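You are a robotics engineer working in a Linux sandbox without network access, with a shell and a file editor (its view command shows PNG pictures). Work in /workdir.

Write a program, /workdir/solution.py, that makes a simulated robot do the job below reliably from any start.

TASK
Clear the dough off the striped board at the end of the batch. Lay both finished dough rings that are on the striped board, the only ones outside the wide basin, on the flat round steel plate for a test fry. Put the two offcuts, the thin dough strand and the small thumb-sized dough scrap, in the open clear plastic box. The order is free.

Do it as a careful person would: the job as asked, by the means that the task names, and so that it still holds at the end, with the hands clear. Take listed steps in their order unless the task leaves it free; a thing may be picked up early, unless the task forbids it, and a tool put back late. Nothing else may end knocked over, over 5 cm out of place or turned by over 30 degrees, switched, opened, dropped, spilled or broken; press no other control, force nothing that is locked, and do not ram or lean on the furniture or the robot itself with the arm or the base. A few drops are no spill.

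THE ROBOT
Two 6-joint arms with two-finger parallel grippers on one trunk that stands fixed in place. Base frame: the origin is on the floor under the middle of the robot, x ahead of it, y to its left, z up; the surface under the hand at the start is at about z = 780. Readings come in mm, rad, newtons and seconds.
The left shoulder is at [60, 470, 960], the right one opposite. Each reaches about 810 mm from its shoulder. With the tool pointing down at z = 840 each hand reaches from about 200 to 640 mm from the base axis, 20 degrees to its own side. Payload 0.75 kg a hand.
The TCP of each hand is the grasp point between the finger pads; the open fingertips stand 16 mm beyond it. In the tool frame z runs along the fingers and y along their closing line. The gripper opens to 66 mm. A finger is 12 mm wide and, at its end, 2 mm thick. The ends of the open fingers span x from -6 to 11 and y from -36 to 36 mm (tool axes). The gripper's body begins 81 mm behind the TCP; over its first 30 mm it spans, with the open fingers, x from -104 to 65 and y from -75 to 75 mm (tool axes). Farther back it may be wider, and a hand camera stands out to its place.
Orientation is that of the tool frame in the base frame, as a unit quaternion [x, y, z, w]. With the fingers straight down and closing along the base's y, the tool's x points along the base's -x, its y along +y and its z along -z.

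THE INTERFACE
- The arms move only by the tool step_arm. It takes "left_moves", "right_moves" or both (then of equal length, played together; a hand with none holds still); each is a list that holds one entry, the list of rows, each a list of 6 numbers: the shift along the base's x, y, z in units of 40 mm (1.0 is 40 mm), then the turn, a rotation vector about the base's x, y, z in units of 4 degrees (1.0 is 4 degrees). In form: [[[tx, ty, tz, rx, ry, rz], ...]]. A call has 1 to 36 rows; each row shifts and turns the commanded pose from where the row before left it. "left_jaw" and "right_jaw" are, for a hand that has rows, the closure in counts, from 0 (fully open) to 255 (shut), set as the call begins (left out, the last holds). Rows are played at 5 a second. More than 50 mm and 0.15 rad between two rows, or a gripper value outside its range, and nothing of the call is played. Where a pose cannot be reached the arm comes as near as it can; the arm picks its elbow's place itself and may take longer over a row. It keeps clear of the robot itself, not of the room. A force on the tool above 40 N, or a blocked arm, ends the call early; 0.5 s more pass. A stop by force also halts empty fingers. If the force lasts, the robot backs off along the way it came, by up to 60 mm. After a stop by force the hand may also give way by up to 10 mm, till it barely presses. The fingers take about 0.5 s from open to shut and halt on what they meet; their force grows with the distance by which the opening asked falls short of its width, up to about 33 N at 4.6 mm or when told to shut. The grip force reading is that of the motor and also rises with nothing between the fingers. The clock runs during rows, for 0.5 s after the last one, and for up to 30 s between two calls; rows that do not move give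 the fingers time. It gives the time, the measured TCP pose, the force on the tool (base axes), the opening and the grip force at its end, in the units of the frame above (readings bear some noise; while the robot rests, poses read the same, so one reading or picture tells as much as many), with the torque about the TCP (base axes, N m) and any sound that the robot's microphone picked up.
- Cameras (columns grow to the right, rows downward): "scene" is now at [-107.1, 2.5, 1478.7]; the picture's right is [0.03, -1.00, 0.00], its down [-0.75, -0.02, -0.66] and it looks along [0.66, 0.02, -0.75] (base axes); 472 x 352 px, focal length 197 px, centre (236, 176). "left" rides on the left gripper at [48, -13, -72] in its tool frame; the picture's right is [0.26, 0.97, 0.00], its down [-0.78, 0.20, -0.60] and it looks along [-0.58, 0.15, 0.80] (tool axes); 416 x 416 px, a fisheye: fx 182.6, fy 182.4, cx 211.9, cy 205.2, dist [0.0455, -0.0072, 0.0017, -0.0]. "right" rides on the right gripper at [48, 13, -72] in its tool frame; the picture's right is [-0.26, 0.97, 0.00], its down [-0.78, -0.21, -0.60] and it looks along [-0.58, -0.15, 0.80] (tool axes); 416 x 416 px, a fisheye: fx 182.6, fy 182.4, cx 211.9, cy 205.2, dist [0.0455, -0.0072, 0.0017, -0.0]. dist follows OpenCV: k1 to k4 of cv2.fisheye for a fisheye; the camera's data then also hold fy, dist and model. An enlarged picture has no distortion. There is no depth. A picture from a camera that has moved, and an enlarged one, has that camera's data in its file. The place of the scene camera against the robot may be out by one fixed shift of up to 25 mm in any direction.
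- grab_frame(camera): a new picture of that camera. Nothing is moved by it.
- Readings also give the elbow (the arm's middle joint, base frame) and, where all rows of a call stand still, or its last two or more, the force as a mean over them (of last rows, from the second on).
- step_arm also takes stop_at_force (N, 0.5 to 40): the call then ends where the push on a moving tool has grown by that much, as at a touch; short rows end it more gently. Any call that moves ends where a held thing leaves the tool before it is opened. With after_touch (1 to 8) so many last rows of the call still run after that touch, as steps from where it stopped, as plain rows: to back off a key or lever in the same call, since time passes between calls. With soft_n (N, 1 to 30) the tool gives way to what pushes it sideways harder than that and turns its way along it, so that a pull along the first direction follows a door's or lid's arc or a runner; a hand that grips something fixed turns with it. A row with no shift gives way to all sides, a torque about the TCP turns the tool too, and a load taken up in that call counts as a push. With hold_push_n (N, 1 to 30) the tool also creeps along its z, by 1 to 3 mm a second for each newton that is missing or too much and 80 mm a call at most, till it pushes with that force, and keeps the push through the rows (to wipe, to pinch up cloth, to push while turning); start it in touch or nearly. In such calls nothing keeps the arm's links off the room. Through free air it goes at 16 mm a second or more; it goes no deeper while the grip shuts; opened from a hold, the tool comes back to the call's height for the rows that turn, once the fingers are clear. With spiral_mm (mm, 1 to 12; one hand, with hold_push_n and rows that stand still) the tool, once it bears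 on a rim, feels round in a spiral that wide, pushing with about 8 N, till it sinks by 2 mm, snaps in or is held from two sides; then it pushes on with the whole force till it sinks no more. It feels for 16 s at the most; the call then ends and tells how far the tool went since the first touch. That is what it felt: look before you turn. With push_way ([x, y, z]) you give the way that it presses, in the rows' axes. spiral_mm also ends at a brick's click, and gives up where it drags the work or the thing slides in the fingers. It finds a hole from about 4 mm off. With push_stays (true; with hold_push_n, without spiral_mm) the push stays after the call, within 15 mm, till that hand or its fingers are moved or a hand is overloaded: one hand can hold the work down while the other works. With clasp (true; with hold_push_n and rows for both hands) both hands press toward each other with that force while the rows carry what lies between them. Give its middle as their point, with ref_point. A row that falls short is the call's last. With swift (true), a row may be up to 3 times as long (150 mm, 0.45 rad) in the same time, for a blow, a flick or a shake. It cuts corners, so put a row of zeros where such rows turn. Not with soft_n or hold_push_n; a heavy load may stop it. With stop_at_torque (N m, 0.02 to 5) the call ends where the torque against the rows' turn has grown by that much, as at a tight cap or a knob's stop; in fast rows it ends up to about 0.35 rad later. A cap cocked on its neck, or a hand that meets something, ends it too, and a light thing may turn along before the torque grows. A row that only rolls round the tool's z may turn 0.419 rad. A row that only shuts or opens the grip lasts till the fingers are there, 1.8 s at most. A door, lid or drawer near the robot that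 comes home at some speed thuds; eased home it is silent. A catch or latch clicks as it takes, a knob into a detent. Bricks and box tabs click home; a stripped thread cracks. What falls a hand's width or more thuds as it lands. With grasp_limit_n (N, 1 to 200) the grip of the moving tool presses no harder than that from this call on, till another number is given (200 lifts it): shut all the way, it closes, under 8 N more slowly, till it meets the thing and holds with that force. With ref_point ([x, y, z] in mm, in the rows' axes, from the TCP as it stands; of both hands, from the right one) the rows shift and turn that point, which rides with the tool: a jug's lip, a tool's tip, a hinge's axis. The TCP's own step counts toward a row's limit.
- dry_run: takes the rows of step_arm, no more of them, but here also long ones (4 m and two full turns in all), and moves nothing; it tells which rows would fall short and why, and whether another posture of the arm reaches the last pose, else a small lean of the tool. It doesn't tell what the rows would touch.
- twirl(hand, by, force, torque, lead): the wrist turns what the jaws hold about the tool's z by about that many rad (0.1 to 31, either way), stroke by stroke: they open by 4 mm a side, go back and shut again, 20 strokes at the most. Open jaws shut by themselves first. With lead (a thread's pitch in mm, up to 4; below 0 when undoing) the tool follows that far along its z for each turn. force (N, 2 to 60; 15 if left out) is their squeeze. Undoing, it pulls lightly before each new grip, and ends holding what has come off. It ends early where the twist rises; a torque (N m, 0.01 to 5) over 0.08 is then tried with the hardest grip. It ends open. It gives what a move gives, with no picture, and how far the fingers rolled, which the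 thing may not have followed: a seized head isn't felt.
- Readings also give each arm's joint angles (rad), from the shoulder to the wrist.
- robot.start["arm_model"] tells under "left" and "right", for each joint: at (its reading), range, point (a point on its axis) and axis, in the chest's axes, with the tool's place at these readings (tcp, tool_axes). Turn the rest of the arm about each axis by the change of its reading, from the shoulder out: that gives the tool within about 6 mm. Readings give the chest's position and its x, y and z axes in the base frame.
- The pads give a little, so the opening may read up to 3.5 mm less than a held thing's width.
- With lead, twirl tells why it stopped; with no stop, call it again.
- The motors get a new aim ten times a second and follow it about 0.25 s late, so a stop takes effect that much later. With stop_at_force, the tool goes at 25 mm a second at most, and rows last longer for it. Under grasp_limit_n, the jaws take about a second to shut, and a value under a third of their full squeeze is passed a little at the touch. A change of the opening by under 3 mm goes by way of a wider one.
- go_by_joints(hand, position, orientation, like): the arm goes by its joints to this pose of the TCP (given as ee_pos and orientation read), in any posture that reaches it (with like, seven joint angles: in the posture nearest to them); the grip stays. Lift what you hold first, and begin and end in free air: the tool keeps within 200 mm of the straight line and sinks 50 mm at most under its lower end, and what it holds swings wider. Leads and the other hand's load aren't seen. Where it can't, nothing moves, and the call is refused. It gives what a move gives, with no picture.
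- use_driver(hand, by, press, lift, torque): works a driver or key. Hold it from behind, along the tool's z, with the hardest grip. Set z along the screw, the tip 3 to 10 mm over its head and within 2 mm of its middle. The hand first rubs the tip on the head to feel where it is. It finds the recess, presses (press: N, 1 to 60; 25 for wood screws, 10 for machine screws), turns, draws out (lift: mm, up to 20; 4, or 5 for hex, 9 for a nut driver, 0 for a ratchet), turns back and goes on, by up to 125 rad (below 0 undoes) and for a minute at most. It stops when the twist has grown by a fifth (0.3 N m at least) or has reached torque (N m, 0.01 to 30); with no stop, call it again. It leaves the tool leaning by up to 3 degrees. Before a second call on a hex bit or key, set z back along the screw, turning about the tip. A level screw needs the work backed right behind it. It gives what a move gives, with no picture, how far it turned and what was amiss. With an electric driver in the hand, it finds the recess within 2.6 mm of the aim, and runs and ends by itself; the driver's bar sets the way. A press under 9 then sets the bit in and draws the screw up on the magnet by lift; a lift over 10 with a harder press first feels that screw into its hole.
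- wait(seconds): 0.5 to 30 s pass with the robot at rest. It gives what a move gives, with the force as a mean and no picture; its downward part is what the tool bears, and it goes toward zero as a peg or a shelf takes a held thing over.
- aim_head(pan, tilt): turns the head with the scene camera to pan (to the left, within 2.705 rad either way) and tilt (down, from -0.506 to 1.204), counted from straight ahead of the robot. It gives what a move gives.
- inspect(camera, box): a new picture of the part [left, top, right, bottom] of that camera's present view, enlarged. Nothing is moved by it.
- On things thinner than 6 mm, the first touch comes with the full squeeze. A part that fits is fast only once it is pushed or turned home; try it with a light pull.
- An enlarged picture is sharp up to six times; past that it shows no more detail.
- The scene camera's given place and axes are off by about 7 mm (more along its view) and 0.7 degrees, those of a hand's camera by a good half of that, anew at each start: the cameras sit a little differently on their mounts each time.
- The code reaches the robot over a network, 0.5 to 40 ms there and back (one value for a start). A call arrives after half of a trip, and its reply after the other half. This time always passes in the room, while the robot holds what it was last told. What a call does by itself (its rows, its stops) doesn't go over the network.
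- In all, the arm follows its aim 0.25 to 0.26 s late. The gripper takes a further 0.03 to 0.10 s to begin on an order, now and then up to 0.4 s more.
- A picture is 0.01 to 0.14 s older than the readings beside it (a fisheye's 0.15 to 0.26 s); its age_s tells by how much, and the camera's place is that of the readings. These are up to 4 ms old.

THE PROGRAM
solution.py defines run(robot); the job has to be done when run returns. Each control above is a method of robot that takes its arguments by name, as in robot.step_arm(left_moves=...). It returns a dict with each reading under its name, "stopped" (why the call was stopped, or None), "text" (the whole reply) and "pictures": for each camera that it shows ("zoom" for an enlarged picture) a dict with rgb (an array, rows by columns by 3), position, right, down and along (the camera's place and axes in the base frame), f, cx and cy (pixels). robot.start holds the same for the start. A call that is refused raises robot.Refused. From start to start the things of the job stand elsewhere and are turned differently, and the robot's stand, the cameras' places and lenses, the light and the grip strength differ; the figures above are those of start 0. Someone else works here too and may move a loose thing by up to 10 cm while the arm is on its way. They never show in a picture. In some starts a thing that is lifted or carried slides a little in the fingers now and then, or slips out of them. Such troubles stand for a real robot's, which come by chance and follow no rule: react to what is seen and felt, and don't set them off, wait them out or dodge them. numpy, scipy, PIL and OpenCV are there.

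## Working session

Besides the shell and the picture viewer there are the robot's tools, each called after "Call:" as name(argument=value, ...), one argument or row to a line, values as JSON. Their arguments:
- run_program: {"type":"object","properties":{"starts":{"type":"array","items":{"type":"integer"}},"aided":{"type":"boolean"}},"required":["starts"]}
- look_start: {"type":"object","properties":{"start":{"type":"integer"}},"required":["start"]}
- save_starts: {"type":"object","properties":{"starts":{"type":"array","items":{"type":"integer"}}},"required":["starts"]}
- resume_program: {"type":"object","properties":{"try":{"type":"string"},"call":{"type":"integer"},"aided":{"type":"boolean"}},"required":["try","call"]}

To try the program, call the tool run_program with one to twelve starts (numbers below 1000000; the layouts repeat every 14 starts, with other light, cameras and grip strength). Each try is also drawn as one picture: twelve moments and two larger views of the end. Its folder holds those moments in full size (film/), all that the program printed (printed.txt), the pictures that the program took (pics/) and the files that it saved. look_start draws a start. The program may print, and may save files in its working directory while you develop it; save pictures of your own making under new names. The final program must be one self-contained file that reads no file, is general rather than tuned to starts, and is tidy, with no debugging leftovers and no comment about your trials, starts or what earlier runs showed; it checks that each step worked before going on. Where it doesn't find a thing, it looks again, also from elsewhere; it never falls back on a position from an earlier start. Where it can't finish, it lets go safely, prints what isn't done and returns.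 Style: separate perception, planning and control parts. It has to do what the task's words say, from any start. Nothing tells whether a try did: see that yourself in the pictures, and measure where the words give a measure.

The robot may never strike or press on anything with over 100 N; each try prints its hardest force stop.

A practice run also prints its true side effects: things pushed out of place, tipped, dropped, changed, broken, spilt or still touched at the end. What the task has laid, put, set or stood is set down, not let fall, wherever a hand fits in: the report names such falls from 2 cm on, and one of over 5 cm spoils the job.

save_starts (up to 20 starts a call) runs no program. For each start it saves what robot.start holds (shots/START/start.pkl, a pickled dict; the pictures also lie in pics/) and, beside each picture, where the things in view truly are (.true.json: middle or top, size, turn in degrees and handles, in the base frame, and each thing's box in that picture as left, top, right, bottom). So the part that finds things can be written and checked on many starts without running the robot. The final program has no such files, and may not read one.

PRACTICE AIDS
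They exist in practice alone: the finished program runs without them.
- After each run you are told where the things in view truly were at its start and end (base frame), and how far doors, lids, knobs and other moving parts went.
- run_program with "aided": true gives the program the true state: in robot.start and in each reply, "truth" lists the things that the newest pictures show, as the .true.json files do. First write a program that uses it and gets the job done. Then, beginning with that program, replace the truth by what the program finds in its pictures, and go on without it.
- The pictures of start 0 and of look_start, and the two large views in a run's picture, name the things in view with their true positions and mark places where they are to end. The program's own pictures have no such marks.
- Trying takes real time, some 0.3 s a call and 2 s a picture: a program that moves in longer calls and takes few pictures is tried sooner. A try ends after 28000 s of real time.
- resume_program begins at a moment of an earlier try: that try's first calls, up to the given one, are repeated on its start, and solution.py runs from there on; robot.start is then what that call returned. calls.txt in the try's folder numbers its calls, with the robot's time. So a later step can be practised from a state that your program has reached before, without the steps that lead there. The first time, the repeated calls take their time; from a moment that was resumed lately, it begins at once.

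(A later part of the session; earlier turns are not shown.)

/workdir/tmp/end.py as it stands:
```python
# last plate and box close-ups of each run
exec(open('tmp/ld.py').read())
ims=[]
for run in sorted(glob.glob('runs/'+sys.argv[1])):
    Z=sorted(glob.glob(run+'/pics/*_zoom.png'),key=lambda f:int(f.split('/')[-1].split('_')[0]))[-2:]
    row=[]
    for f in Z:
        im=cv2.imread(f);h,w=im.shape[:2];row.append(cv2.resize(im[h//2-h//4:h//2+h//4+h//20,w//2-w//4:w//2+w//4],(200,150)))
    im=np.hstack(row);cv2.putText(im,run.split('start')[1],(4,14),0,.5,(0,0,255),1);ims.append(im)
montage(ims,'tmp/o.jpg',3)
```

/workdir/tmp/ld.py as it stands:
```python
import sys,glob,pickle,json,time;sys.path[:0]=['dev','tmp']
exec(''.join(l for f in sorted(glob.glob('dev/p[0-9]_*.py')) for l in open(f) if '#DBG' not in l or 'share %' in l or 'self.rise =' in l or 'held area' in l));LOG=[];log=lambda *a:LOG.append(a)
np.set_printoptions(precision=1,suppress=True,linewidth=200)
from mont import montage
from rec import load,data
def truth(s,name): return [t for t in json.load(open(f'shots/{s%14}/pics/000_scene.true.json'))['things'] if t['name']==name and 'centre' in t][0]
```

```bash
cd /workdir && sed -n 1,520p solution.py
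```

```text
"""Clear the dough off the striped board: the rings onto the steel plate, the offcuts into the box.

The head camera maps the table. A hand's true pose in that map is measured with its own camera,
against the board's stripes and its own fingertips. Lengths are in mm, angles in rad.
"""
import copy
import itertools
from dataclasses import dataclass, field, replace

import cv2
import numpy as np
from scipy import ndimage
from scipy.optimize import least_squares, minimize
from scipy.signal import find_peaks
from scipy.spatial.transform import Rotation

DEG = np.pi / 180
UP = np.array([0.0, 0.0, 1.0])

# Sizes of the things.
TABLE_Z = 780.0
BOARD_Z = TABLE_Z + 16
BOARD_HALF = np.array([149.0, 104.2])
PLATE_FLOOR_Z = TABLE_Z + 4
PLATE_RIM_Z = TABLE_Z + 25
PLATE_RADIUS = 127.0
BOX_FLOOR_Z = TABLE_Z + 4
BOX_RIM_Z = TABLE_Z + 61
BOX_RIM_HALF = np.array([81.0, 45.0])
BOX_FOOT_HALF = np.array([70.0, 35.0])
BOX_CORNER = 20.0
WORK_MIDDLE, WORK_HALF = np.array([480.0, 0.0, TABLE_Z]), np.array([330.0, 650.0])

# The robot's build. The "tip" is the middle between the ends of the two fingers.
SIDE = {"left": 1, "right": -1}
SHOULDER = {name: np.array([60.0, 470.0 * side, 960.0]) for name, side in SIDE.items()}
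TIP_IN_TOOL = np.array([2.5, 0.0, 16.0])
TIP_HALF_WIDTH = 5.1
WRIST_TO_TIP = 216.0
FULL_OPENING = 66.0
TOOL_DOWN = np.diag([-1.0, 1.0, -1.0])


@dataclass
class Handling:
    """How a kind of dough is moved. It is soft, so the fingers shut to a width, not to a force."""
    goal: str
    height: float
    span: float         # dough across this span counts as lying between the fingers
    best_width: float   # where it is this wide, it is easiest to hold
    squeeze: float      # the share of its width that the fingers leave it
    hang: float         # how far it may hang below the fingers

    def closure(self, width, misses):
        """The opening that holds dough of this width; it gets tighter with every miss."""
        return self.squeeze * min(width, 1.4 * self.best_width) * 0.86 ** min(misses, 4)


HANDLING = {
    "ring": Handling("plate", height=4, span=50, best_width=23, squeeze=0.83, hang=12),
    "strand": Handling("box", height=4, span=28, best_width=5.5, squeeze=0.37, hang=90),
    "scrap": Handling("box", height=17, span=66, best_width=18, squeeze=0.85, hang=12),
}


# ======================================================================================
# Geometry
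# ======================================================================================

def turn(vector):
    return Rotation.from_rotvec(vector).as_matrix()


def turn_vector(matrix):
    return Rotation.from_matrix(matrix).as_rotvec()


def heading(angle):
    return np.array([np.cos(angle), np.sin(angle)])


def angle_of(vector):
    return float(np.arctan2(vector[1], vector[0]))


def wrap(angle, period=2 * np.pi):
    return (angle + period / 2) % period - period / 2


def length(vectors):
    return np.linalg.norm(vectors, axis=-1)


def at_height(xy, z):
    xy = np.asarray(xy, float)[..., :2]
    return np.concatenate([xy, np.full_like(xy[..., :1], z)], axis=-1)


def rectangle_distance(xy, half, corner=0.0):
    """Signed distance to a centred rectangle with round corners; below zero inside."""
    q = np.abs(xy[..., :2]) - half + corner
    return length(np.maximum(q, 0)) + np.minimum(q.max(axis=-1), 0) - corner


@dataclass
class Pose:
    p: np.ndarray
    R: np.ndarray

    @staticmethod
    def flat(xy, yaw=0.0):
        return Pose(at_height(xy, 0.0), turn(yaw * UP))

    @property
    def yaw(self):
        return angle_of(self.R[:, 0])

    def __matmul__(self, other):
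        return Pose(self.to_world(other.p), self.R @ other.R)

    def inverse(self):
        return Pose(-self.R.T @ self.p, self.R.T)

    def to_world(self, points):
        return np.asarray(points, float) @ self.R.T + self.p

    def to_local(self, points):
        return (np.asarray(points, float) - self.p) @ self.R

    def moved(self, shift, rotation=(0, 0, 0)):
        return Pose(self.p + shift, turn(rotation) @ self.R)


ORIGIN = Pose.flat([0, 0])


def coincide(frame, other, tolerance):
    """Whether two flat frames give the same place for a thing that looks alike from either end."""
    swing = 60 * abs(wrap(frame.yaw - other.yaw, np.pi))
    return max(length(frame.p - other.p), swing) < tolerance


class Grid:
    """Square cells on a level plane; rows run along the frame's x, columns along its y."""

    def __init__(self, frame, half, z, cell):
        self.frame, self.z, self.cell = frame, z, cell
        self.middle = np.ceil(np.broadcast_to(half, 2) / cell).astype(int)
        index = np.moveaxis(np.indices(2 * self.middle + 1), 0, -1)
        self.local = (index - self.middle) * cell
        self.points = self.point(index)

    def point(self, index):
        return self.frame.to_world(at_height((np.asarray(index) - self.middle) * self.cell, self.z))


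# ======================================================================================
# Perception
# ======================================================================================

def log_layers(rgb):
    """Log brightness, and the log ratios of red and blue to green."""
    r, g, b = np.moveaxis(np.log(rgb), -1, 0)
    return (r + g) / 2, r - g, b - g


@dataclass
class Tint:
    """How a camera shows the yellow cloth: its log layers, and its log overexposure."""
    light: float = 5.3
    red: float = 0.05
    blue: float = -0.56
    excess: float = 0.0

    @staticmethod
    def measure(rgb, glare):
        """From the pixels that show the table, where the cloth is the one large yellow thing."""
        light, red, blue = log_layers(rgb + 6)
        bright = ~glare & (light > np.percentile(light, 75) - 0.9)
        cloth = yellow = bright & (blue + red / 2 < -0.35)
        if yellow.sum() < 30:
            return Tint()
        for _ in range(2):
            cloth = (yellow & (np.abs(red - np.median(red[cloth])) < 0.13)
                     & (np.abs(blue - np.median(blue[cloth])) < 0.2))
        own_light, own_red, own_blue = (np.median(layer[cloth]) for layer in (light, red, blue))
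        excess = np.median((light + blue)[cloth | glare]) - own_blue - np.log(261)
        return Tint(own_light, own_red, own_blue, max(excess, 0.0))


class Picture:
    """A picture with its camera, as layers that do not depend on exposure or colour cast.

    light is the log brightness, red and blue are log ratios to green; all count from the cloth's.
    glare marks overexposed pixels, which are brighter and yellower than they read; fading is the
    yellow that very bright pixels may have lost beyond that.
    """

    def __init__(self, data, tint=None):
        u, _, vt = np.linalg.svd(np.array([data["right"], data["down"], data["along"]], float).T)
        self.pose = Pose(np.array(data["position"], float), u @ vt)
        self.focal = np.array([data["f"], data.get("fy", data["f"])], float)
        self.centre = np.array([data["cx"], data["cy"]], float) - 0.5
        self.fisheye = np.r_[1.0, data["dist"]] if data.get("model") == "fisheye" else None
        rgb = cv2.GaussianBlur(np.asarray(data["rgb"], np.float32), (0, 0), 0.7)
        self.size = np.array(rgb.shape[1::-1])
        glare = rgb[..., 1] > 248
        if tint is None:
            table = rectangle_distance(self.point(self.pixels(), TABLE_Z) - WORK_MIDDLE, WORK_HALF) < 0
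            tint = Tint.measure(rgb[table], glare[table])
        light, red, blue = log_layers(rgb + 0.04 * np.exp(tint.light))
        lost = 0.6 * tint.excess * glare
        self.tint = tint
        self.light = np.float32(light - tint.light + lost)
        self.red = np.float32(red - tint.red)
        self.blue = np.float32(blue - tint.blue - lost)
        self.usable = np.float32(rgb.max(axis=-1) > 0.11 * np.exp(tint.light))
        self.glare = np.float32(glare)
        self.fading = np.interp(rgb[..., 1], [195, 235], [0, max(0.2 - tint.excess, 0)])

    def pixels(self):
        return np.moveaxis(np.indices(self.size[::-1])[::-1], 0, -1)

    def seen_from(self, pose):
        other = copy.copy(self)
        other.pose = pose
        return other

    def pixel(self, points):
        d = self.pose.to_local(points)
        if self.fisheye is None:
            return d[..., :2] / np.maximum(d[..., 2:], 1.0) * self.focal + self.centre
        radius = length(d[..., :2]) + 1e-9
        theta = np.arctan2(radius, d[..., 2])
        scale = theta * np.polyval(self.fisheye[::-1], theta ** 2) / radius
        return d[..., :2] * scale[..., None] * self.focal + self.centre

    def local_ray(self, pixels):
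        xy = (np.asarray(pixels, float) - self.centre) / self.focal
        radius = length(xy)[..., None] + 1e-9
        theta = np.arctan(radius)
        if self.fisheye is not None:
            for _ in range(8):
                theta = radius / np.polyval(self.fisheye[::-1], theta ** 2)
        return np.concatenate([xy / radius * np.sin(theta), np.cos(theta)], axis=-1)

    def point(self, pixels, z):
        return hit_level(self.pose.p, self.local_ray(pixels) @ self.pose.R.T, z)

    def sample(self, points):
        """The layers at an array of points in space."""
        uv = np.clip(self.pixel(points), -9, 9999).astype(np.float32)
        light, red, blue, usable, glare = (
            cv2.remap(layer, uv[..., 0], uv[..., 1], cv2.INTER_LINEAR)
            for layer in (self.light, self.red, self.blue, self.usable, self.glare))
        return Colours(light, red, blue, usable > 0.99, glare > 0.5)

    def colours(self):
        return Colours(self.light, self.red, self.blue, self.usable > 0.99, self.glare > 0.5)

    def hide(self, corners):
        """Leave out of all searches what the convex body with these corners covers."""
        share = np.linspace(0, 1, 6)[:, None, None, None]
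        spans = share * corners[:, None] + (1 - share) * corners[None]
        pixels = np.clip(self.pixel(spans.reshape(-1, 3)), -5000, 5000).astype(np.int32)
        cv2.fillConvexPoly(self.usable, cv2.convexHull(pixels), 0)


@dataclass
class Colours:
    light: np.ndarray
    red: np.ndarray
    blue: np.ndarray
    usable: np.ndarray
    glare: np.ndarray

    def cloth(self):
        return self.usable & (np.abs(self.red) < 0.09) & (np.abs(self.blue + 0.03) < 0.2)

    def wood(self):
        return self.usable & (self.red > 0.13) & (self.red < 0.7) & (np.abs(self.blue - 0.25) < 0.3)

    def dough(self):
        return self.usable & (np.abs(self.red - 0.03) < 0.22) & (self.blue < -0.37)

    def steel(self):
        return self.usable & (self.blue > 0.4) & (self.red < 0.25)


def hit_level(origin, rays, z):
    return origin + rays * (z - origin[2]) / np.minimum(rays[..., 2:], -1e-3)


def correlate(image, kernel):
    return cv2.filter2D(np.float32(image), -1, np.float32(kernel), borderType=cv2.BORDER_CONSTANT)


def peak(scores):
    """Index of the highest value of a 2D array, to a fraction of a cell, and that value."""
    inner = scores[1:-1, 1:-1]
    i, j = np.add(np.unravel_index(np.argmax(inner), inner.shape), 1)
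    index = [i + vertex(*scores[i - 1:i + 2, j]), j + vertex(*scores[i, j - 1:j + 2])]
    return np.array(index), float(scores[i, j])


def vertex(before, here, after):
    return np.clip((after - before) / np.maximum(4 * here - 2 * before - 2 * after, 1e-9), -0.5, 0.5)


# ---- The hand's own fingers ----

def finger_outline(side, opening):
    """The edges round a finger's end that the hand's camera sees, from the tip, in tool axes."""
    w = TIP_HALF_WIDTH
    outline = np.array([[w + 2.3, 8.5, -14], [w, 1.2, 0], [w, 0, 0], [-w, 0, 0], [-w - 5, 1.3, -16]])
    return (outline + [0, opening / 2, 0]) * [1, side, 1]


def finger_bodies(side, opening):
    """Convex bodies that enclose a finger, from the tip, in tool axes."""
    levels = [(1.5, 6.5, 3), (-38, 13, 24), (-48, 20, 40), (-80, 22, 44)]
    rings = [[[x, side * (opening / 2 + y), z] for x in (-half, half) for y in (-1.5, depth)]
             for z, half, depth in levels]
    return [np.array(lower + upper) for lower, upper in zip(rings, rings[1:])]


def find_finger(picture, side, opening):
    """Pixel of the middle of a finger's end, and the contrast of its outline there."""
    outline = picture.pixel(finger_outline(side, opening))
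    end = picture.pixel([0, side * opening / 2, 0])
    brightness = np.exp(picture.light - np.percentile(picture.light, 90))
    slope = [ndimage.gaussian_filter(brightness, 1.0, order=order) for order in ((0, 1), (1, 0))]
    reach = int(np.abs(outline - end).max()) + 3
    score = np.zeros_like(picture.light)
    for start, stop in zip(outline, outline[1:]):
        along = (stop - start) / length(stop - start)
        outward = side * (along[0] * slope[1] - along[1] * slope[0])
        askew = np.abs(along[0] * slope[0] + along[1] * slope[1])
        line = np.zeros((2 * reach + 1, 2 * reach + 1), np.uint8)
        ends = [tuple(int(v) for v in np.round((q - end + reach) * 16)) for q in (start, stop)]
        cv2.line(line, *ends, 255, 1, cv2.LINE_AA, 4)
        weight = min(length(stop - start), 25.0) / 80
        score += weight * correlate(np.sqrt(np.clip(outward - askew, 0, None)), line / line.sum())
    near = length(np.moveaxis(np.indices(score.shape), 0, -1) - end[::-1]) < 0.2 * picture.focal[0]
    index, contrast = peak(score * near)
    return index[::-1], contrast


def locate_camera_on_hand(picture, opening):
    """The camera's pose seen from the tip, given a picture posed roughly so; None if unsure."""
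    first, closing_line = picture.pose, np.array([0.0, 1.0, 0.0])
    for _ in range(2):
        ends, contrast = zip(*(find_finger(picture, side, opening) for side in (-1, 1)))
        rays = picture.local_ray(np.array(ends)) @ first.R.T
        normal = np.cross(*rays) / length(np.cross(*rays))
        roll = normal[1] * np.cross(closing_line, normal)
        rays = rays @ turn(roll).T
        ranges = np.linalg.lstsq(np.c_[-rays[0], rays[1]], opening * closing_line, rcond=None)[0]
        picture = picture.seen_from(Pose(-ranges @ rays / 2, turn(roll) @ first.R))
        if length(roll) > 8 * DEG or length(picture.pose.p - first.p) > 30:
            return None
    return picture.pose if min(contrast) > 0.04 else None


# ---- The board ----

@dataclass
class Board:
    """The frame's x runs along the stripes; stripes lists (y, sign of the step in brightness)."""
    frame: Pose
    stripes: list = field(default_factory=list)

    def distance(self, points):
        return rectangle_distance(self.frame.to_local(at_height(points, 0)), BOARD_HALF)

    def nearest(self, point):
        """The nearest point well inside the board's top."""
        local = np.clip(self.frame.to_local(point)[:2], 25 - BOARD_HALF, BOARD_HALF - 25)
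        return self.frame.to_world(at_height(local, BOARD_Z))

    def evidence(self, picture):
        """The share of the board's place that shows wood, less the share that shows bare cloth."""
        seen = picture.sample(Grid(self.frame, BOARD_HALF - 5, BOARD_Z, 5.0).points)
        return (seen.wood() & ~seen.steel()).mean() - seen.cloth().mean()


def best_placement(grid, inside, around, distance, yaws, border=18.0):
    """Where a shape best covers `inside` with `around` all round it: its frame and a score to 1."""
    cells = Grid(ORIGIN, 210, 0, grid.cell).points
    best = (None, -np.inf)
    for yaw in yaws:
        d = distance(Pose.flat([0, 0], yaw).to_local(cells))
        core, rim = d < 0, (d > 6) & (d < 6 + border)
        index, score = peak(correlate(inside, core / core.sum()) + correlate(around, rim / rim.sum()))
        if score / 2 > best[1]:
            best = (Pose.flat(grid.point(index), yaw), score / 2)
    return best


def find_board(picture, centre, half):
    grid = Grid(Pose.flat(centre), half, BOARD_Z, 5.0)
    seen = picture.sample(grid.points)
    frame, score = best_placement(grid, seen.wood() + 0.5 * ~seen.usable, ~seen.wood() - 0.5 * ~seen.usable,
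                                  lambda xy: rectangle_distance(xy, BOARD_HALF),
                                  np.arange(0, 180, 4) * DEG)
    return Board(frame) if score > 0.7 else None


def read_stripes(picture, board):
    grid = Grid(board.frame, BOARD_HALF - [10, 5], BOARD_Z, 0.5)
    brightness = np.exp(picture.sample(grid.points).light)
    slope = np.median(ndimage.gaussian_filter(brightness, (8, 2), order=(0, 1)), axis=0)
    size = np.abs(slope)
    found, _ = find_peaks(size, height=0.25 * size.max(), distance=16)
    return [(grid.local[0, j, 1] + grid.cell * vertex(*size[j - 1:j + 2]), np.sign(slope[j]))
            for j in found]


def board_edges(picture, board, reach):
    """Edge points near the board's sides and stripes: rows of (u, v, axis, offset, mm per pixel).

    Also gives, for each axis, the number of places at which an edge should have been in view.
    """
    lines = [(axis, side * BOARD_HALF[axis], -side, False) for axis in (0, 1) for side in (-1, 1)]
    lines += [(1, y, sign, True) for y, sign in board.stripes]
    across = np.arange(-reach - 1, reach + 1.1, 0.5)
    found, in_view = [], np.zeros(2)
    for axis, offset, sign, is_stripe in lines:
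        count = int((BOARD_HALF[1 - axis] - 8) / 4)
        along = np.arange(8 * count) - 4 * count + 0.5
        local = np.stack(np.broadcast_arrays(offset + across, along[:, None]), axis=-1)
        points = board.frame.to_world(at_height(local[..., ::-1] if axis else local, BOARD_Z))
        seen = picture.sample(points)

        def grouped(values):
            return values.reshape(count, 8, *values.shape[1:]).mean(axis=1)

        points = grouped(points)
        if is_stripe:
            signal = grouped(np.exp(seen.light))
            signal /= signal.mean(axis=1, keepdims=True)
        else:
            # A side face in view has a colour half way between the cloth's and the top's.
            faces_camera = sign * (offset - board.frame.to_local(picture.pose.p)[axis]) > 60
            signal = grouped(np.clip((seen.red + seen.blue) * ~seen.glare, 0.28 * faces_camera, 0.6))
        slope = sign * ndimage.gaussian_filter1d(signal, 2, axis=1, order=1, mode="nearest")
        i, j = np.arange(count), slope[:, 1:-1].argmax(axis=1) + 1
        pixels, step = picture.pixel(points[i, j]), picture.pixel(points[i, j + 1])
        step -= pixels
        pixels += step * vertex(slope[i, j - 1], slope[i, j], slope[i, j + 1])[:, None]
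        coarseness = 0.5 / (length(step) + 1e-9)
        visible = (grouped(seen.usable).min(axis=1) > 0.99) & (coarseness < 4.5)
        visible &= grouped(seen.glare).min(axis=1) < 0.5
        in_view[axis] += visible.sum()
        rows = np.c_[pixels, np.full(count, axis), np.full(count, offset), coarseness]
        found.append(rows[visible & (slope[i, j] > 0.012)])
    return np.concatenate(found), in_view


def align_with_board(picture, board, doubt):
    """The camera pose at which the picture matches the board, or None.

    doubt is the expected error of the picture's own pose: three shifts, then three turns.
    """
    def posed(x):
        return picture.pose.moved(*np.split(x * doubt, 2))

    def on_board(x, rays):
        camera = board.frame.inverse() @ posed(x)
        return hit_level(camera.p, rays @ camera.R.T, BOARD_Z)

    def match_area():
        seen, kernel = picture.colours(), np.ones((5, 5), np.uint8)
        wood, cloth = (cv2.morphologyEx(np.uint8(mask), cv2.MORPH_OPEN, kernel)[::5, ::5] > 0
                       for mask in (seen.wood(), seen.cloth()))
        rays = picture.local_ray(5 * np.argwhere(wood | cloth)[:, ::-1])
        sign = np.where(wood[wood | cloth], 1.0, -1.0)
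        near = np.abs(rectangle_distance(on_board(np.zeros(6), rays), BOARD_HALF)) < 70
        rays, sign = rays[near], sign[near]

        def misplaced(x):
            error = np.maximum(sign * rectangle_distance(on_board(x, rays), BOARD_HALF), 0)
            return np.r_[2 * damped(error / 8), x]

        return least_squares(misplaced, np.zeros(6), max_nfev=30).x

    def match_edges(x):
        for reach in (9, 7, 4, 3):
            edges, in_view = board_edges(picture.seen_from(posed(x)), board, reach)
            if len(edges) < 40:
                return x, 0, 0.0
            rays, axis = picture.local_ray(edges[:, :2]), edges[:, 2].astype(int)

            def errors(x):
                offsets = on_board(x, rays)[np.arange(len(edges)), axis]
                return (offsets - edges[:, 3]) / (0.3 + 0.4 * edges[:, 4])

            x = least_squares(lambda x: np.r_[damped(errors(x) * 3 / reach), x], x, max_nfev=20).x
        fitting = np.bincount(axis[np.abs(errors(x)) < 1.5], minlength=2)
        return x, fitting.sum(), np.mean((fitting + 4) / (in_view + 4))

    def guesses():
        yield np.zeros(6)
        yield match_area()
        for angle in np.arange(8) * 45 * DEG:
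            yield np.r_[1.2 * heading(angle), np.zeros(4)]

    best = (None, 0, 0.0)
    for guess in guesses():
        best = x, fitting, share = max(best, match_edges(guess), key=lambda match: match[1] * match[2])
        if share > 0.9:
            break
    return posed(x) if fitting >= 60 and share > 0.7 else None


def damped(errors):
    """Residuals whose squares grow only slowly past one, so that outliers count little."""
    return np.sign(errors) * np.sqrt(np.log1p(errors ** 2))
```

Call:
run_program(
  starts=[3007,3008,3009,3010,3011,3012,3013],
)

```text
start 3007: the program ran to its end; ended at 237 s after 215 calls; force stops 0; side effects: none; picture: runs/079_start3007/film.png
truly, at the start (base frame, mm): dough ring middle [560.0, 10.0, 798.0]; steel plate top [400.0, 170.0, 784.0], turned -90.0 degrees; dough ring middle [480.0, 10.0, 798.0]; dough strand middle [541.0, -140.0, 798.0]; food box middle [319.0, -33.0, 810.0], turned -174.0 degrees; dough scrap middle [498.0, -221.0, 804.0]; pail lid middle [600.0, 420.0, 1048.0], turned -90.0 degrees; pail handle middle [536.0, 502.0, 982.0], turned to -0.0 degrees (shut 0.0, open 200.0); white pail middle [600.0, 420.0, 916.0], turned -90.0 degrees; striped board middle [540.0, -107.0, 788.0], turned -90.0 degrees; steel plate middle [400.0, 170.0, 792.0], turned -90.0 degrees; small steel dish middle [774.0, 300.0, 869.0], turned -90.0 degrees; small steel tin lid middle [773.0, 305.0, 846.0], turned -90.0 degrees; green water bottle middle [340.0, 700.0, 907.0], turned -90.0 degrees
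truly, at the end (base frame, mm): dough ring middle [374.0, 181.0, 786.0]; steel plate top [399.0, 170.0, 784.0], turned -90.0 degrees; dough ring middle [429.0, 169.0, 786.0]; dough strand middle [290.0, -41.0, 787.0]; food box middle [319.0, -33.0, 810.0], turned -174.0 degrees; dough scrap middle [332.0, -35.0, 793.0]; pail handle middle [536.0, 502.0, 982.0], turned to -0.0 degrees (shut 0.0, open 200.0); pail lid middle [600.0, 420.0, 1048.0], turned -90.0 degrees; steel plate middle [399.0, 170.0, 792.0], turned -90.0 degrees; white pail middle [600.0, 420.0, 916.0], turned -90.0 degrees; lid middle [400.0, -570.0, 798.0], turned -90.0 degrees; green water bottle middle [340.0, 700.0, 907.0], turned -90.0 degrees
truly, parts that move: pail handle turns from 0 (shut) to 200 (open) degrees: -0 at the start, -0 to -0 on the way, -0 at the end; hanging ring turns from -1 (shut) to 100 (open) degrees: -0.4 at the start, -0.4 to -0.4 on the way, -0.4 at the end
Freeing dough that clings to the right hand.

start 3008: the program ran to its end; ended at 243 s after 214 calls; force stops 0; side effects: none; picture: runs/079_start3008/film.png
truly, at the start (base frame, mm): dough ring middle [510.0, 60.0, 798.0]; steel plate top [350.0, 220.0, 784.0], turned -90.0 degrees; dough strand middle [491.0, -90.0, 798.0]; food box middle [297.0, -184.0, 810.0], turned -67.0 degrees; dough scrap middle [448.0, -171.0, 804.0]; steel plate middle [350.0, 220.0, 792.0], turned -90.0 degrees; striped board middle [490.0, -57.0, 788.0], turned -90.0 degrees; pail lid middle [551.0, 469.0, 1048.0], turned -90.0 degrees; white pail middle [551.0, 469.0, 916.0], turned -90.0 degrees; pail handle middle [486.0, 552.0, 982.0], turned to -0.0 degrees (shut 0.0, open 200.0)
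truly, at the end (base frame, mm): dough ring middle [293.0, 209.0, 790.0]; steel plate top [350.0, 220.0, 784.0], turned -90.0 degrees; dough ring middle [353.0, 249.0, 786.0]; dough strand middle [306.0, -207.0, 788.0]; food box middle [297.0, -184.0, 810.0], turned -67.0 degrees; dough scrap middle [292.0, -167.0, 793.0]; pail lid middle [551.0, 469.0, 1048.0], turned -90.0 degrees; pail handle middle [486.0, 552.0, 982.0], turned to -0.0 degrees (shut 0.0, open 200.0); steel plate middle [350.0, 220.0, 792.0], turned -90.0 degrees; lid middle [350.0, -520.0, 798.0], turned -90.0 degrees; white pail middle [551.0, 469.0, 916.0], turned -90.0 degrees; hanging ring middle [488.0, 105.0, 785.0], turned to -0.4 degrees (shut -1.0, open 100.0)
truly, parts that move: pail handle turns from 0 (shut) to 200 (open) degrees: -0 at the start, -0 to -0 on the way, -0 at the end; hanging ring turns from -1 (shut) to 100 (open) degrees: -0.4 at the start, -0.4 to -0.4 on the way, -0.4 at the end
Freeing dough that clings to the left hand.

start 3009: the program ran to its end; ended at 247 s after 213 calls; force stops 0; side effects: none; picture: runs/079_start3009/film.png
truly, at the start (base frame, mm): steel plate top [400.0, 170.0, 784.0], turned -90.0 degrees; dough ring middle [480.0, 10.0, 798.0]; dough strand middle [541.0, -140.0, 798.0]; food box middle [319.0, -135.0, 810.0], turned -143.0 degrees; dough scrap middle [498.0, -221.0, 804.0]; steel plate middle [400.0, 170.0, 792.0], turned -90.0 degrees; pail lid middle [600.0, 420.0, 1048.0], turned -90.0 degrees; white pail middle [600.0, 420.0, 916.0], turned -90.0 degrees; pail handle middle [536.0, 502.0, 982.0], turned to -0.0 degrees (shut 0.0, open 200.0); striped board middle [540.0, -107.0, 788.0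], turned -90.0 degrees; small steel dish middle [774.0, 300.0, 869.0], turned -90.0 degrees; small steel tin lid middle [773.0, 305.0, 846.0], turned -90.0 degrees; small steel tin middle [773.0, 305.0, 815.0], turned -90.0 degrees
truly, at the end (base frame, mm): dough ring middle [371.0, 177.0, 786.0]; steel plate top [400.0, 170.0, 784.0], turned -90.0 degrees; dough ring middle [434.0, 175.0, 786.0]; dough strand middle [299.0, -146.0, 787.0]; food box middle [319.0, -135.0, 810.0], turned -143.0 degrees; dough scrap middle [324.0, -128.0, 793.0]; pail handle middle [536.0, 502.0, 982.0], turned to -0.0 degrees (shut 0.0, open 200.0); pail lid middle [600.0, 420.0, 1048.0], turned -90.0 degrees; steel plate middle [400.0, 170.0, 792.0], turned -90.0 degrees; white pail middle [600.0, 420.0, 916.0], turned -90.0 degrees; lid middle [400.0, -570.0, 798.0], turned -90.0 degrees
truly, parts that move: pail handle turns from 0 (shut) to 200 (open) degrees: -0 at the start, -0 to -0 on the way, -0 at the end; hanging ring turns from -1 (shut) to 100 (open) degrees: -0.4 at the start, -0.4 to -0.4 on the way, -0.4 at the end
Freeing dough that clings to the right hand.

start 3010: the program ran to its end; ended at 324 s after 291 calls; force stops 0; side effects: none; picture: runs/079_start3010/film.png
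truly, at the start (base frame, mm): steel plate top [400.0, 120.0, 784.0], turned -90.0 degrees; dough ring middle [480.0, -40.0, 798.0]; dough strand middle [541.0, -190.0, 798.0]; food box middle [318.0, -309.0, 810.0], turned 50.0 degrees; dough scrap middle [498.0, -271.0, 804.0]; steel plate middle [400.0, 120.0, 792.0], turned -90.0 degrees; striped board middle [540.0, -157.0, 788.0], turned -90.0 degrees
truly, at the end (base frame, mm): steel plate top [400.0, 120.0, 784.0], turned -90.0 degrees; dough strand middle [301.0, -330.0, 787.0]; food box middle [318.0, -309.0, 810.0], turned 50.0 degrees; dough scrap middle [319.0, -309.0, 792.0]; pail handle middle [536.0, 452.0, 982.0], turned to -0.0 degrees (shut 0.0, open 200.0); pail lid middle [600.0, 370.0, 1048.0], turned -90.0 degrees; bottle cap middle [340.0, 650.0, 1028.0], turned -90.0 degrees; white pail middle [600.0, 370.0, 916.0], turned -90.0 degrees; steel plate middle [400.0, 120.0, 792.0], turned -90.0 degrees; green water bottle middle [340.0, 650.0, 907.0], turned -90.0 degrees; striped board middle [540.0, -157.0, 788.0], turned -90.0 degrees; lid middle [400.0, -620.0, 798.0], turned -90.0 degrees
truly, parts that move: pail handle turns from 0 (shut) to 200 (open) degrees: -0 at the start, -0 to -0 on the way, -0 at the end; hanging ring turns from -1 (shut) to 100 (open) degrees: -0.4 at the start, -0.4 to -0.4 on the way, -0.4 at the end
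Setback: the plate does not stay in place

start 3011: the program ran to its end; ended at 220 s after 199 calls; force stops 0; side effects: none; picture: runs/079_start3011/film.png
truly, at the start (base frame, mm): dough ring middle [510.0, 60.0, 798.0]; steel plate top [350.0, 220.0, 784.0], turned -90.0 degrees; dough ring middle [430.0, 60.0, 798.0]; dough strand middle [491.0, -90.0, 798.0]; food box middle [279.0, -181.0, 810.0], turned -13.0 degrees; dough scrap middle [448.0, -171.0, 804.0]; steel plate middle [350.0, 220.0, 792.0], turned -90.0 degrees; striped board middle [490.0, -57.0, 788.0], turned -90.0 degrees
truly, at the end (base frame, mm): dough ring middle [320.0, 232.0, 786.0]; steel plate top [349.0, 221.0, 784.0], turned -90.0 degrees; dough ring middle [371.0, 208.0, 786.0]; dough strand middle [297.0, -185.0, 786.0]; food box middle [279.0, -181.0, 810.0], turned -13.0 degrees; dough scrap middle [261.0, -174.0, 794.0]; pail lid middle [551.0, 469.0, 1048.0], turned -90.0 degrees; pail handle middle [486.0, 552.0, 982.0], turned to -0.0 degrees (shut 0.0, open 200.0); steel plate middle [349.0, 221.0, 792.0], turned -90.0 degrees; lid middle [350.0, -520.0, 798.0], turned -90.0 degrees; white pail middle [551.0, 469.0, 916.0], turned -90.0 degrees; hanging ring middle [487.0, 105.0, 785.0], turned to -0.4 degrees (shut -1.0, open 100.0)
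truly, parts that move: pail handle turns from 0 (shut) to 200 (open) degrees: -0 at the start, -0 to -0 on the way, -0 at the end; hanging ring turns from -1 (shut) to 100 (open) degrees: -0.4 at the start, -0.4 to -0.4 on the way, -0.4 at the end

start 3012: the program ran to its end; ended at 231 s after 206 calls; force stops 0; side effects: none; picture: runs/079_start3012/film.png
truly, at the start (base frame, mm): dough ring middle [560.0, -40.0, 798.0]; steel plate top [400.0, 120.0, 784.0], turned -90.0 degrees; dough strand middle [541.0, -190.0, 798.0]; food box middle [327.0, -130.0, 810.0], turned -96.0 degrees; dough scrap middle [498.0, -271.0, 804.0]; steel plate middle [400.0, 120.0, 792.0], turned -90.0 degrees; striped board middle [540.0, -157.0, 788.0], turned -90.0 degrees; pail lid middle [601.0, 369.0, 1048.0], turned -90.0 degrees; pail handle middle [536.0, 452.0, 982.0], turned to -0.0 degrees (shut 0.0, open 200.0); white pail middle [601.0, 369.0, 916.0], turned -90.0 degrees
truly, at the end (base frame, mm): steel plate top [400.0, 119.0, 784.0], turned -90.0 degrees; dough strand middle [323.0, -149.0, 787.0]; food box middle [327.0, -130.0, 810.0], turned -96.0 degrees; dough scrap middle [332.0, -121.0, 793.0]; pail handle middle [536.0, 452.0, 982.0], turned to -0.0 degrees (shut 0.0, open 200.0); pail lid middle [601.0, 369.0, 1048.0], turned -90.0 degrees; bottle cap middle [340.0, 650.0, 1028.0], turned -90.0 degrees; white pail middle [601.0, 369.0, 916.0], turned -90.0 degrees; steel plate middle [400.0, 119.0, 792.0], turned -90.0 degrees; green water bottle middle [340.0, 650.0, 907.0], turned -90.0 degrees; lid middle [400.0, -620.0, 798.0], turned -90.0 degrees; striped board middle [540.0, -157.0, 788.0], turned -90.0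 degrees
truly, parts that move: pail handle turns from 0 (shut) to 200 (open) degrees: -0 at the start, -0 to -0 on the way, -0 at the end; hanging ring turns from -1 (shut) to 100 (open) degrees: -0.4 at the start, -0.4 to -0.4 on the way, -0.4 at the end

start 3013: the program ran to its end; ended at 219 s after 202 calls; force stops 0; side effects: none; picture: runs/079_start3013/film.png
truly, at the start (base frame, mm): dough ring middle [510.0, 60.0, 798.0]; steel plate top [350.0, 220.0, 784.0], turned -90.0 degrees; dough ring middle [430.0, 60.0, 798.0]; dough strand middle [491.0, -90.0, 798.0]; food box middle [287.0, -195.0, 810.0], turned -104.0 degrees; dough scrap middle [448.0, -171.0, 804.0]; striped board middle [490.0, -57.0, 788.0], turned -90.0 degrees; steel plate middle [350.0, 220.0, 792.0], turned -90.0 degrees; dough lump middle [730.0, -162.0, 812.0]
truly, at the end (base frame, mm): dough ring middle [322.0, 227.0, 786.0]; steel plate top [350.0, 220.0, 784.0], turned -90.0 degrees; dough ring middle [376.0, 222.0, 786.0]; dough strand middle [281.0, -207.0, 786.0]; food box middle [287.0, -195.0, 810.0], turned -104.0 degrees; dough scrap middle [295.0, -178.0, 793.0]; pail lid middle [550.0, 470.0, 1048.0], turned -90.0 degrees; pail handle middle [486.0, 552.0, 982.0], turned to -0.0 degrees (shut 0.0, open 200.0); steel plate middle [350.0, 220.0, 792.0], turned -90.0 degrees; lid middle [350.0, -520.0, 798.0], turned -90.0 degrees; white pail middle [550.0, 470.0, 916.0], turned -90.0 degrees; hanging ring middle [487.0, 105.0, 785.0], turned to -0.4 degrees (shut -1.0, open 100.0)
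truly, parts that move: pail handle turns from 0 (shut) to 200 (open) degrees: -0 at the start, -0 to -0 on the way, -0 at the end; hanging ring turns from -1 (shut) to 100 (open) degrees: -0.4 at the start, -0.4 to -0.4 on the way, -0.4 at the end
```

```bash
cd /workdir && python tmp/end.py '079*'; sed -n 1130,1540p solution.py
```

```text
    def rise_to(self, z, step=18.0):
        for _ in range(2):
            if self.tip.p[2] < z - 5:
                self.move(Pose(at_height(self.tip.p, z), self.tip.R), step)

    def park(self):
        self.rise_to(TRAVEL_Z)
        if length(self.arm.tip.p - self.rest.point) > 30:
            self.move(self.rest.pose().moved(self.shift))

    def touch_down(self, stance):
        """Sink in short steps until the surface holds the fingers back, then ease the pressure."""
        self.move(stance.pose(6), step=5.0, pause=0)
        held_back = 0.0
        for _ in range(20):
            aim = self.tip.moved(-2 * UP)
            self.move(aim, pause=0)
            held_back = max(held_back + self.tip.p[2] - aim.p[2], 0)
            height = self.tip.p[2] - stance.pose().p[2]
            pressing = held_back > (1.2 if self.arm.force[2] > 10 else 4)
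            if pressing and height < 5 or height < -18 or self.arm.force[2] > 20:
                break
        if height > 9:
            raise Setback("the fingers met something above the surface")
        self.arm.play([[0, 0, float(held_back / ROW_UNITS[2]), 0, 0, 0]])

    def lift_off(self, clearance):
        """Take the load off fingers that touch, and rise on till they are that far clear."""
        touching = self.tip.p[2]
        for _ in range(10):
            self.move(self.tip.moved((0.8 + clearance / 3) * UP), pause=0)
            if not clearance or self.tip.p[2] > touching + clearance:
                break

    def let_go(self, stance):
        """Open just above a stance, and leave once no dough clings to a finger."""
        def dab():
            self.touch_down(stance)
            for opening in (grip + 7, grip + 28):
                self.set_jaws(opening)

        def flick():
            self.rise_to(low + 42, step=6.0)
            for opening in (grip + 1, 45):
                self.set_jaws(opening)

        low, grip = min(self.tip.p[2], stance.point[2] + 6), self.arm.opening
        for remedy in (dab, flick) * 4 + (None,):
            self.set_jaws(grip + 18)
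            self.rise_to(low + 34, step=6.0)
            clean = self.is_rid_of_dough(stance.point[2])
            if clean or not remedy:
                break
            print(f"Freeing dough that clings to the {self.name} hand.")
            self.set_jaws(grip + 18)
            remedy()
        self.rise_to(low + 75, step=10.0)
        if not clean:
            raise Setback(f"dough clings to the {self.name} hand")

    def stroke(self, start, end):
        """Pass the shut fingers from one stance to another, too high to touch dough that lies flat."""
        self.move(start.pose(30), step=10.0, opening=5)
        for pose in (start.pose(16), start.pose(10), end.pose(10)):
            self.move(pose, step=4.0)
        self.let_go(end)

    def calibrate(self):
        """Measure where the camera sits against the fingertips, till two views agree."""
        self.tint = Picture(self.robot.grab_frame(camera=self.name)["pictures"][self.name]).tint
        mounts = []
        for opening, roll in ((40, 70), (34, 45), (40, 15), (34, -15), (40, -45), (34, -70)):
            pose = self.rest.pose().moved(0, SIDE[self.name] * roll * DEG * UP)
            self.move(pose, opening=opening, pause=4)
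            found = locate_camera_on_hand(self.fingertip_picture(), self.arm.opening)
            if found is None:
                continue
            mounts.append(np.r_[found.p - self.mount.p, turn_vector(found.R @ self.mount.R.T)])
            agreeing = [other for other in mounts if length(other - mounts[-1]) < 2.5]
            if len(agreeing) > 1:
                mounts = agreeing
                break
        if mounts:
            self.mount = self.mount.moved(*np.split(np.median(mounts, axis=0), 2))
        self.calibrated = True

    def fingertip_picture(self):
        """A close-up of the fingertips, posed from the tip."""
        data = self.robot.inspect(camera=self.name, box=FINGERTIP_VIEW)["pictures"]["zoom"]
        picture = Picture(data, self.tint)
        askance = (self.arm.tip @ self.given_mount).R.T @ picture.pose.R
        return picture.seen_from(Pose(self.mount.p, self.mount.R @ askance))

    def holds_dough(self, firmly=False):
        """Whether dough shows at the fingers' ends; for a firm hold, at each of the two."""
        dough = self.fingertip_picture().sample(fingertip_patches(self.arm.opening)).dough()
        return all(part.mean() > DOUGH_TRACE for part in np.split(dough, 2 if firmly else 1))

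    def is_rid_of_dough(self, floor):
        """Dough that only lies on the floor below the fingers stays there when they open wider."""
        picture, patches = self.fingertip_picture(), fingertip_patches(self.arm.opening)
        clinging = picture.sample(patches).dough()
        if clinging.mean() > DOUGH_TRACE:
            below = picture.seen_from(self.tip @ picture.pose).point(picture.pixel(patches), floor + 2)
            self.set_jaws(self.arm.opening + 16)
            picture = self.fingertip_picture()
            staying = picture.seen_from(self.tip @ picture.pose).sample(below).dough()
            clinging &= ~ndimage.binary_dilation(staying, iterations=2)
        return clinging.mean() <= DOUGH_TRACE

    def look(self):
        """A picture posed in the map, without the fingers."""
        data = self.robot.grab_frame(camera=self.name)["pictures"][self.name]
        picture = Picture(data, self.tint).seen_from(self.mount)
        for side in (-1, 1):
            for body in finger_bodies(side, self.arm.opening):
                picture.hide(body)
        return picture.seen_from(self.tip @ self.mount)

    def locate(self, picture, board):
        """Correct the hand's pose and its picture's by the board; tells whether that worked."""
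        if board.distance(self.tip.p) > 25:
            return False
        camera = align_with_board(picture, board, HAND_DOUBT)
        if camera is None:
            return False
        picture.pose, tip = camera, camera @ self.mount.inverse()
        self.shift = tip.p - self.arm.tip.p
        self.twist = turn_vector(tip.R @ self.arm.tip.R.T) @ self.swing(self.arm.tip)
        return True


class Head:
    """The head camera, whose view defines the map; the board's shape corrects its height and tilt."""

    def __init__(self, robot):
        self.robot = robot
        self.aims = itertools.cycle([(0.0, 0.9), (-0.3, 0.95), (0.3, 0.95), (0.0, 0.7)])
        self.correction, self.view = ORIGIN, None
        self.turn_elsewhere()

    def turn_elsewhere(self):
        pan, tilt = next(self.aims)
        self.robot.aim_head(pan=pan, tilt=tilt)

    def corrected(self, picture):
        return picture.seen_from(self.correction @ picture.pose)

    def look(self):
        self.view = self.corrected(Picture(self.robot.grab_frame(camera="scene")["pictures"]["scene"]))
        return self.view

    def close_up(self, point, half_angle=0.25):
        half = half_angle * self.view.focal[0] * self.view.size / self.view.size[0]
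        middle = np.clip(self.view.pixel(at_height(point, BOARD_Z)), half, self.view.size - half)
        box = [int(edge) for edge in np.r_[middle - half, middle + half]]
        data = self.robot.inspect(camera="scene", box=box)["pictures"]["zoom"]
        return self.corrected(Picture(data, self.view.tint))

    def map_table(self):
        """The board, plate and box with a close-up of the board, or None if one is not seen."""
        everywhere, self.correction = ([420, 0], [400, 700]), ORIGIN
        rough = find_board(self.look(), *everywhere)
        if rough is None:
            return None
        picture = self.close_up(rough.frame.p)
        camera = align_with_board(picture, rough, HEAD_DOUBT)
        if camera is None:
            return None
        frame = picture.pose @ camera.inverse() @ rough.frame
        board = Board(Pose.flat(frame.to_world(BOARD_Z * UP), frame.yaw))
        self.correction = board.frame @ frame.inverse()
        picture, self.view = self.corrected(picture), self.corrected(self.view)
        board.stripes = read_stripes(picture, board)
        plate, box = find_plate(self.view, *everywhere), find_box(self.view, *everywhere)
        return (Table(board, plate, box), picture) if plate and box else None



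# ======================================================================================
# The job
# ======================================================================================

ROUNDS = 24
TRIES_PER_PIECE = 8
LOWERING_STAGES = {"plate": (PLATE_RIM_Z + 2, PLATE_FLOOR_Z + 12),
                   "box": (BOX_RIM_Z + 9, BOX_RIM_Z - 10, BOX_FLOOR_Z + 16)}


class Job:
    def __init__(self, robot):
        self.robot, self.head = robot, Head(robot)
        self.hands = [Hand(robot, name) for name in SIDE]
        self.table, self.dough, self.missing = None, [], list(HANDLING)
        self.in_hand = None     # the hand, piece and grasp of a transfer under way
        self.last_look = []     # the dough that a hand saw at the goal as it left
        self.tries = 0          # with the present piece
        self.failed = []        # the stances of grasps that did not hold
        self.doubted = []       # pieces that a closer look did not show
        self.given_up = []      # kinds that were nowhere to be found, or would not be held

    def park(self):
        for hand in self.hands:
            hand.park()

    def map_table(self):
        """Find the board, the plate and the box; gives a close-up of each."""
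        for _ in range(6):
            found = self.head.map_table()
            if found:
                self.table, picture = found
                goals = (self.table.plate, self.table.box)
                return [picture] + [self.head.close_up(goal.p, 0.21) for goal in goals]
            self.head.turn_elsewhere()
        raise Setback("the board, the plate or the box is not to be seen")

    def search(self):
        """Further pictures: close-ups of the table all round, then each hand's views from above."""
        board, plate, box = self.table.board.frame.p, self.table.plate.p, self.table.box.p
        for offset in itertools.product((-160, 60), (-250, 50, 350), [0]):
            yield self.head.close_up(board + offset)
        places = (board, (board + box) / 2, box, (box + plate) / 2, plate, (plate + board) / 2)
        for hand in self.hands:
            for place in (place for place in places if SIDE[hand.name] * place[1] > -30):
                hand.move(upright(hand.name, place).at(TRAVEL_Z + 15), opening=FULL_OPENING)
                picture = hand.look()
                hand.locate(picture, self.table.board)
                yield picture
            hand.park()

    def survey(self):
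        """With empty hands, map the table and take stock; gives the next piece to move, or None."""
        if self.in_hand:
            self.put_back(*self.in_hand)
            self.in_hand = None
        self.park()
        for hand in self.hands:
            if not hand.calibrated:
                hand.calibrate()
        views = [find_dough(picture, self.table) for picture in self.map_table()] + [self.last_look]
        self.last_look, further, missing_before = [], self.search(), self.missing
        while True:
            self.dough, self.missing = sum(views, []), missing_kinds(views, missing_before)
            kind = next((kind for kind in self.missing if kind not in self.given_up), None)
            piece = kind and next_piece(self.dough, kind, self.missing, self.doubted)
            if piece or not kind:
                self.park()
                return piece
            picture = next(further, None)
            if picture:
                views.append(find_dough(picture, self.table))
            else:
                self.given_up.append(kind)

    def transfer(self, piece):
        self.tries += 1
        if self.tries > TRIES_PER_PIECE:
            self.tries, self.given_up = 0, self.given_up + [piece.kind]
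            raise Setback(f"too many tries with the {piece.kind}")
        options = [(hand, self.plan_grasp(hand, piece)) for hand in self.hands]
        options = [option for option in options if option[1]]
        if not options:
            raise Setback(f"the {piece.kind} is out of reach")
        hand, grasp = min(options, key=lambda option: option[1].cost)
        grasp = self.approach(hand, piece, grasp)
        if self.table.board_has_moved(self.head.look()):
            hand.forget_pose()
            raise Setback("the board has been moved")
        misses = sum(length(stance.point - grasp.stance.point) < 35 for stance in self.failed)
        self.failed.append(grasp.stance)
        hand.touch_down(grasp.stance)
        if piece.kind != "strand":  # pinched thin, it would creep under a lifted finger and cling
            hand.lift_off(clearance=0.0)
        self.in_hand = hand, piece, grasp
        hand.grip(piece.kind, HANDLING[piece.kind].closure(grasp.width, misses))
        hand.rise_to(piece.floor + 33, step=10.0)
        if not hand.holds_dough(firmly=True):
            raise Setback(f"the {piece.kind} was not picked up")
        self.deliver(hand, piece, grasp)
        self.in_hand, self.tries, self.failed = None, 0, self.failed[:-1]

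    def plan_grasp(self, hand, piece):
        return plan_grasp(hand.name, hand.shift, piece, self.table, self.dough, self.failed)

    def approach(self, hand, piece, grasp):
        """Bring the open fingers just above the piece, by sight; gives the grasp as last seen."""
        board = self.table.board
        for point in (board.nearest(grasp.stance.point), at_height(board.frame.p, BOARD_Z)):
            hand.move(replace(grasp.stance, point=point).at(TRAVEL_Z), opening=max(grasp.opening, 36))
            if hand.locate(hand.look(), board):
                break
        else:
            raise Setback(f"the {hand.name} hand does not see the board where it was")
        grasp = self.plan_grasp(hand, piece) or grasp
        if length((hand.tip.p - grasp.stance.point)[:2]) > 40 or piece.support != "board":
            hand.move(grasp.stance.at(TRAVEL_Z))
        return self.descend(hand, piece, grasp)

    def descend(self, hand, piece, grasp):
        """Go down in stages, fitting the grasp to each new view. A piece that the hand's camera
        does not show is only believed once the head has seen it there again."""
        expected, believed = piece, any(map(piece.is_at, self.doubted))
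        lowest = HANDLING[piece.kind].height + 12
        for lift in (lowest + 35, lowest + 10, lowest, lowest, lowest):
            hand.move(grasp.stance.pose(lift), step=12.0, opening=grasp.opening)
            picture = hand.look()
            hand.locate(picture, self.table.board)
            seen = same_piece(piece, find_dough(picture, self.table))
            fitted = seen and refit_grasp(grasp, seen)
            if fitted:
                piece, grasp = seen, fitted
            elif not believed:
                self.doubted.append(expected)
                raise Setback(f"the {piece.kind} is not where it was seen")
            if lift == lowest and length((hand.tip.p - grasp.stance.pose().p)[:2]) < 3:
                break
        return grasp

    def plan_place(self, hand, piece, grasp):
        if piece.kind == "ring":
            return plan_on_plate(hand.name, hand.shift, grasp.stance.lean, self.table, self.dough)
        return plan_in_box(hand.name, self.table, self.dough)

    def follow_goal(self, goal):
        """Find the plate or the box anew, near where it last stood."""
        find, before = find_plate if goal == "plate" else find_box, getattr(self.table, goal)
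        now = find(self.head.look(), before.p, 280)
        if now is None:
            raise Setback(f"the {goal} is not to be seen")
        self.table = replace(self.table, **{goal: now})
        self.dough = [replace(other, points=other.points + now.p - before.p)
                      for other in self.dough if other.support == goal]
        self.dough += find_dough(self.head.close_up(now.p, 0.21), self.table)

    def carry(self, hand, piece, stance):
        """Lift the piece and bring it above a stance."""
        above = stance.at(carrying_height(hand.tip.p, stance.point, self.table, piece.kind))
        hand.rise_to(above.p[2], step=10.0)
        if hand.holds_dough():
            hand.move(above, step=12.0)
            if hand.holds_dough():
                return
        raise Setback(f"the {piece.kind} is not in the fingers")

    def lower(self, hand, goal, stance):
        """Go down in stages, and back up if the goal is moved; tells whether the hand arrived."""
        top = hand.tip.p[2]
        for z in LOWERING_STAGES[goal]:
            if self.table.goal_has_moved(self.head.look(), goal):
                hand.rise_to(top, step=10.0)
                return False
            hand.move(stance.at(z), step=8.0, pause=0)
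        if goal == "plate":
            hand.touch_down(stance)
            hand.lift_off(clearance=1.5)
        else:
            hand.move(stance.pose(4), step=5.0, pause=0)
        return True

    def deliver(self, hand, piece, grasp):
        goal = HANDLING[piece.kind].goal
        for _ in range(4):
            stance = self.plan_place(hand, piece, grasp)
            self.carry(hand, piece, stance)
            if self.lower(hand, goal, stance):
                break
            self.carry(hand, piece, grasp.stance)  # clears the head's view of the goal
            self.follow_goal(goal)
        else:
            raise Setback(f"the {goal} does not stay in place")
        hand.let_go(stance)
        self.look_back(hand, goal)
        if goal == "plate":
            self.lay_flat(hand, stance)

    def look_back(self, hand, goal):
        self.last_look = [piece for piece in find_dough(hand.look(), self.table) if piece.support == goal]

    def lay_flat(self, hand, stance):
        """Tip over a ring that has come to stand on its edge."""
        for _ in range(2):
            ring = next(filter(Piece.is_on_edge, self.last_look), None)
            if ring:
                print("Laying down a ring that stands on its edge.")
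                hand.stroke(*plan_stroke(stance, ring))
                self.look_back(hand, "plate")

    def put_back(self, hand, piece, grasp):
        """After a setback, let go low over the place of the grasp if any dough may be in the fingers."""
        if hand.arm.opening > grasp.width + 3:
            return
        if length((hand.tip.p - grasp.stance.point)[:2]) > 30:
            if not hand.holds_dough():
                return
            self.carry(hand, piece, grasp.stance)
        hand.move(grasp.stance.pose(HANDLING[piece.kind].height + 5), step=6.0)
        hand.let_go(grasp.stance)


def run(robot):
    job = Job(robot)
    for rounds_left in reversed(range(ROUNDS)):
        try:
            piece = job.survey()
            if piece is None or not rounds_left:
                break
            job.transfer(piece)
        except (Setback, robot.Refused) as reason:
            print(f"Setback: {reason}")
    for kind in job.missing:
        print(f"Not done: a dough {kind} is not seen at the {HANDLING[kind].goal}.")
```

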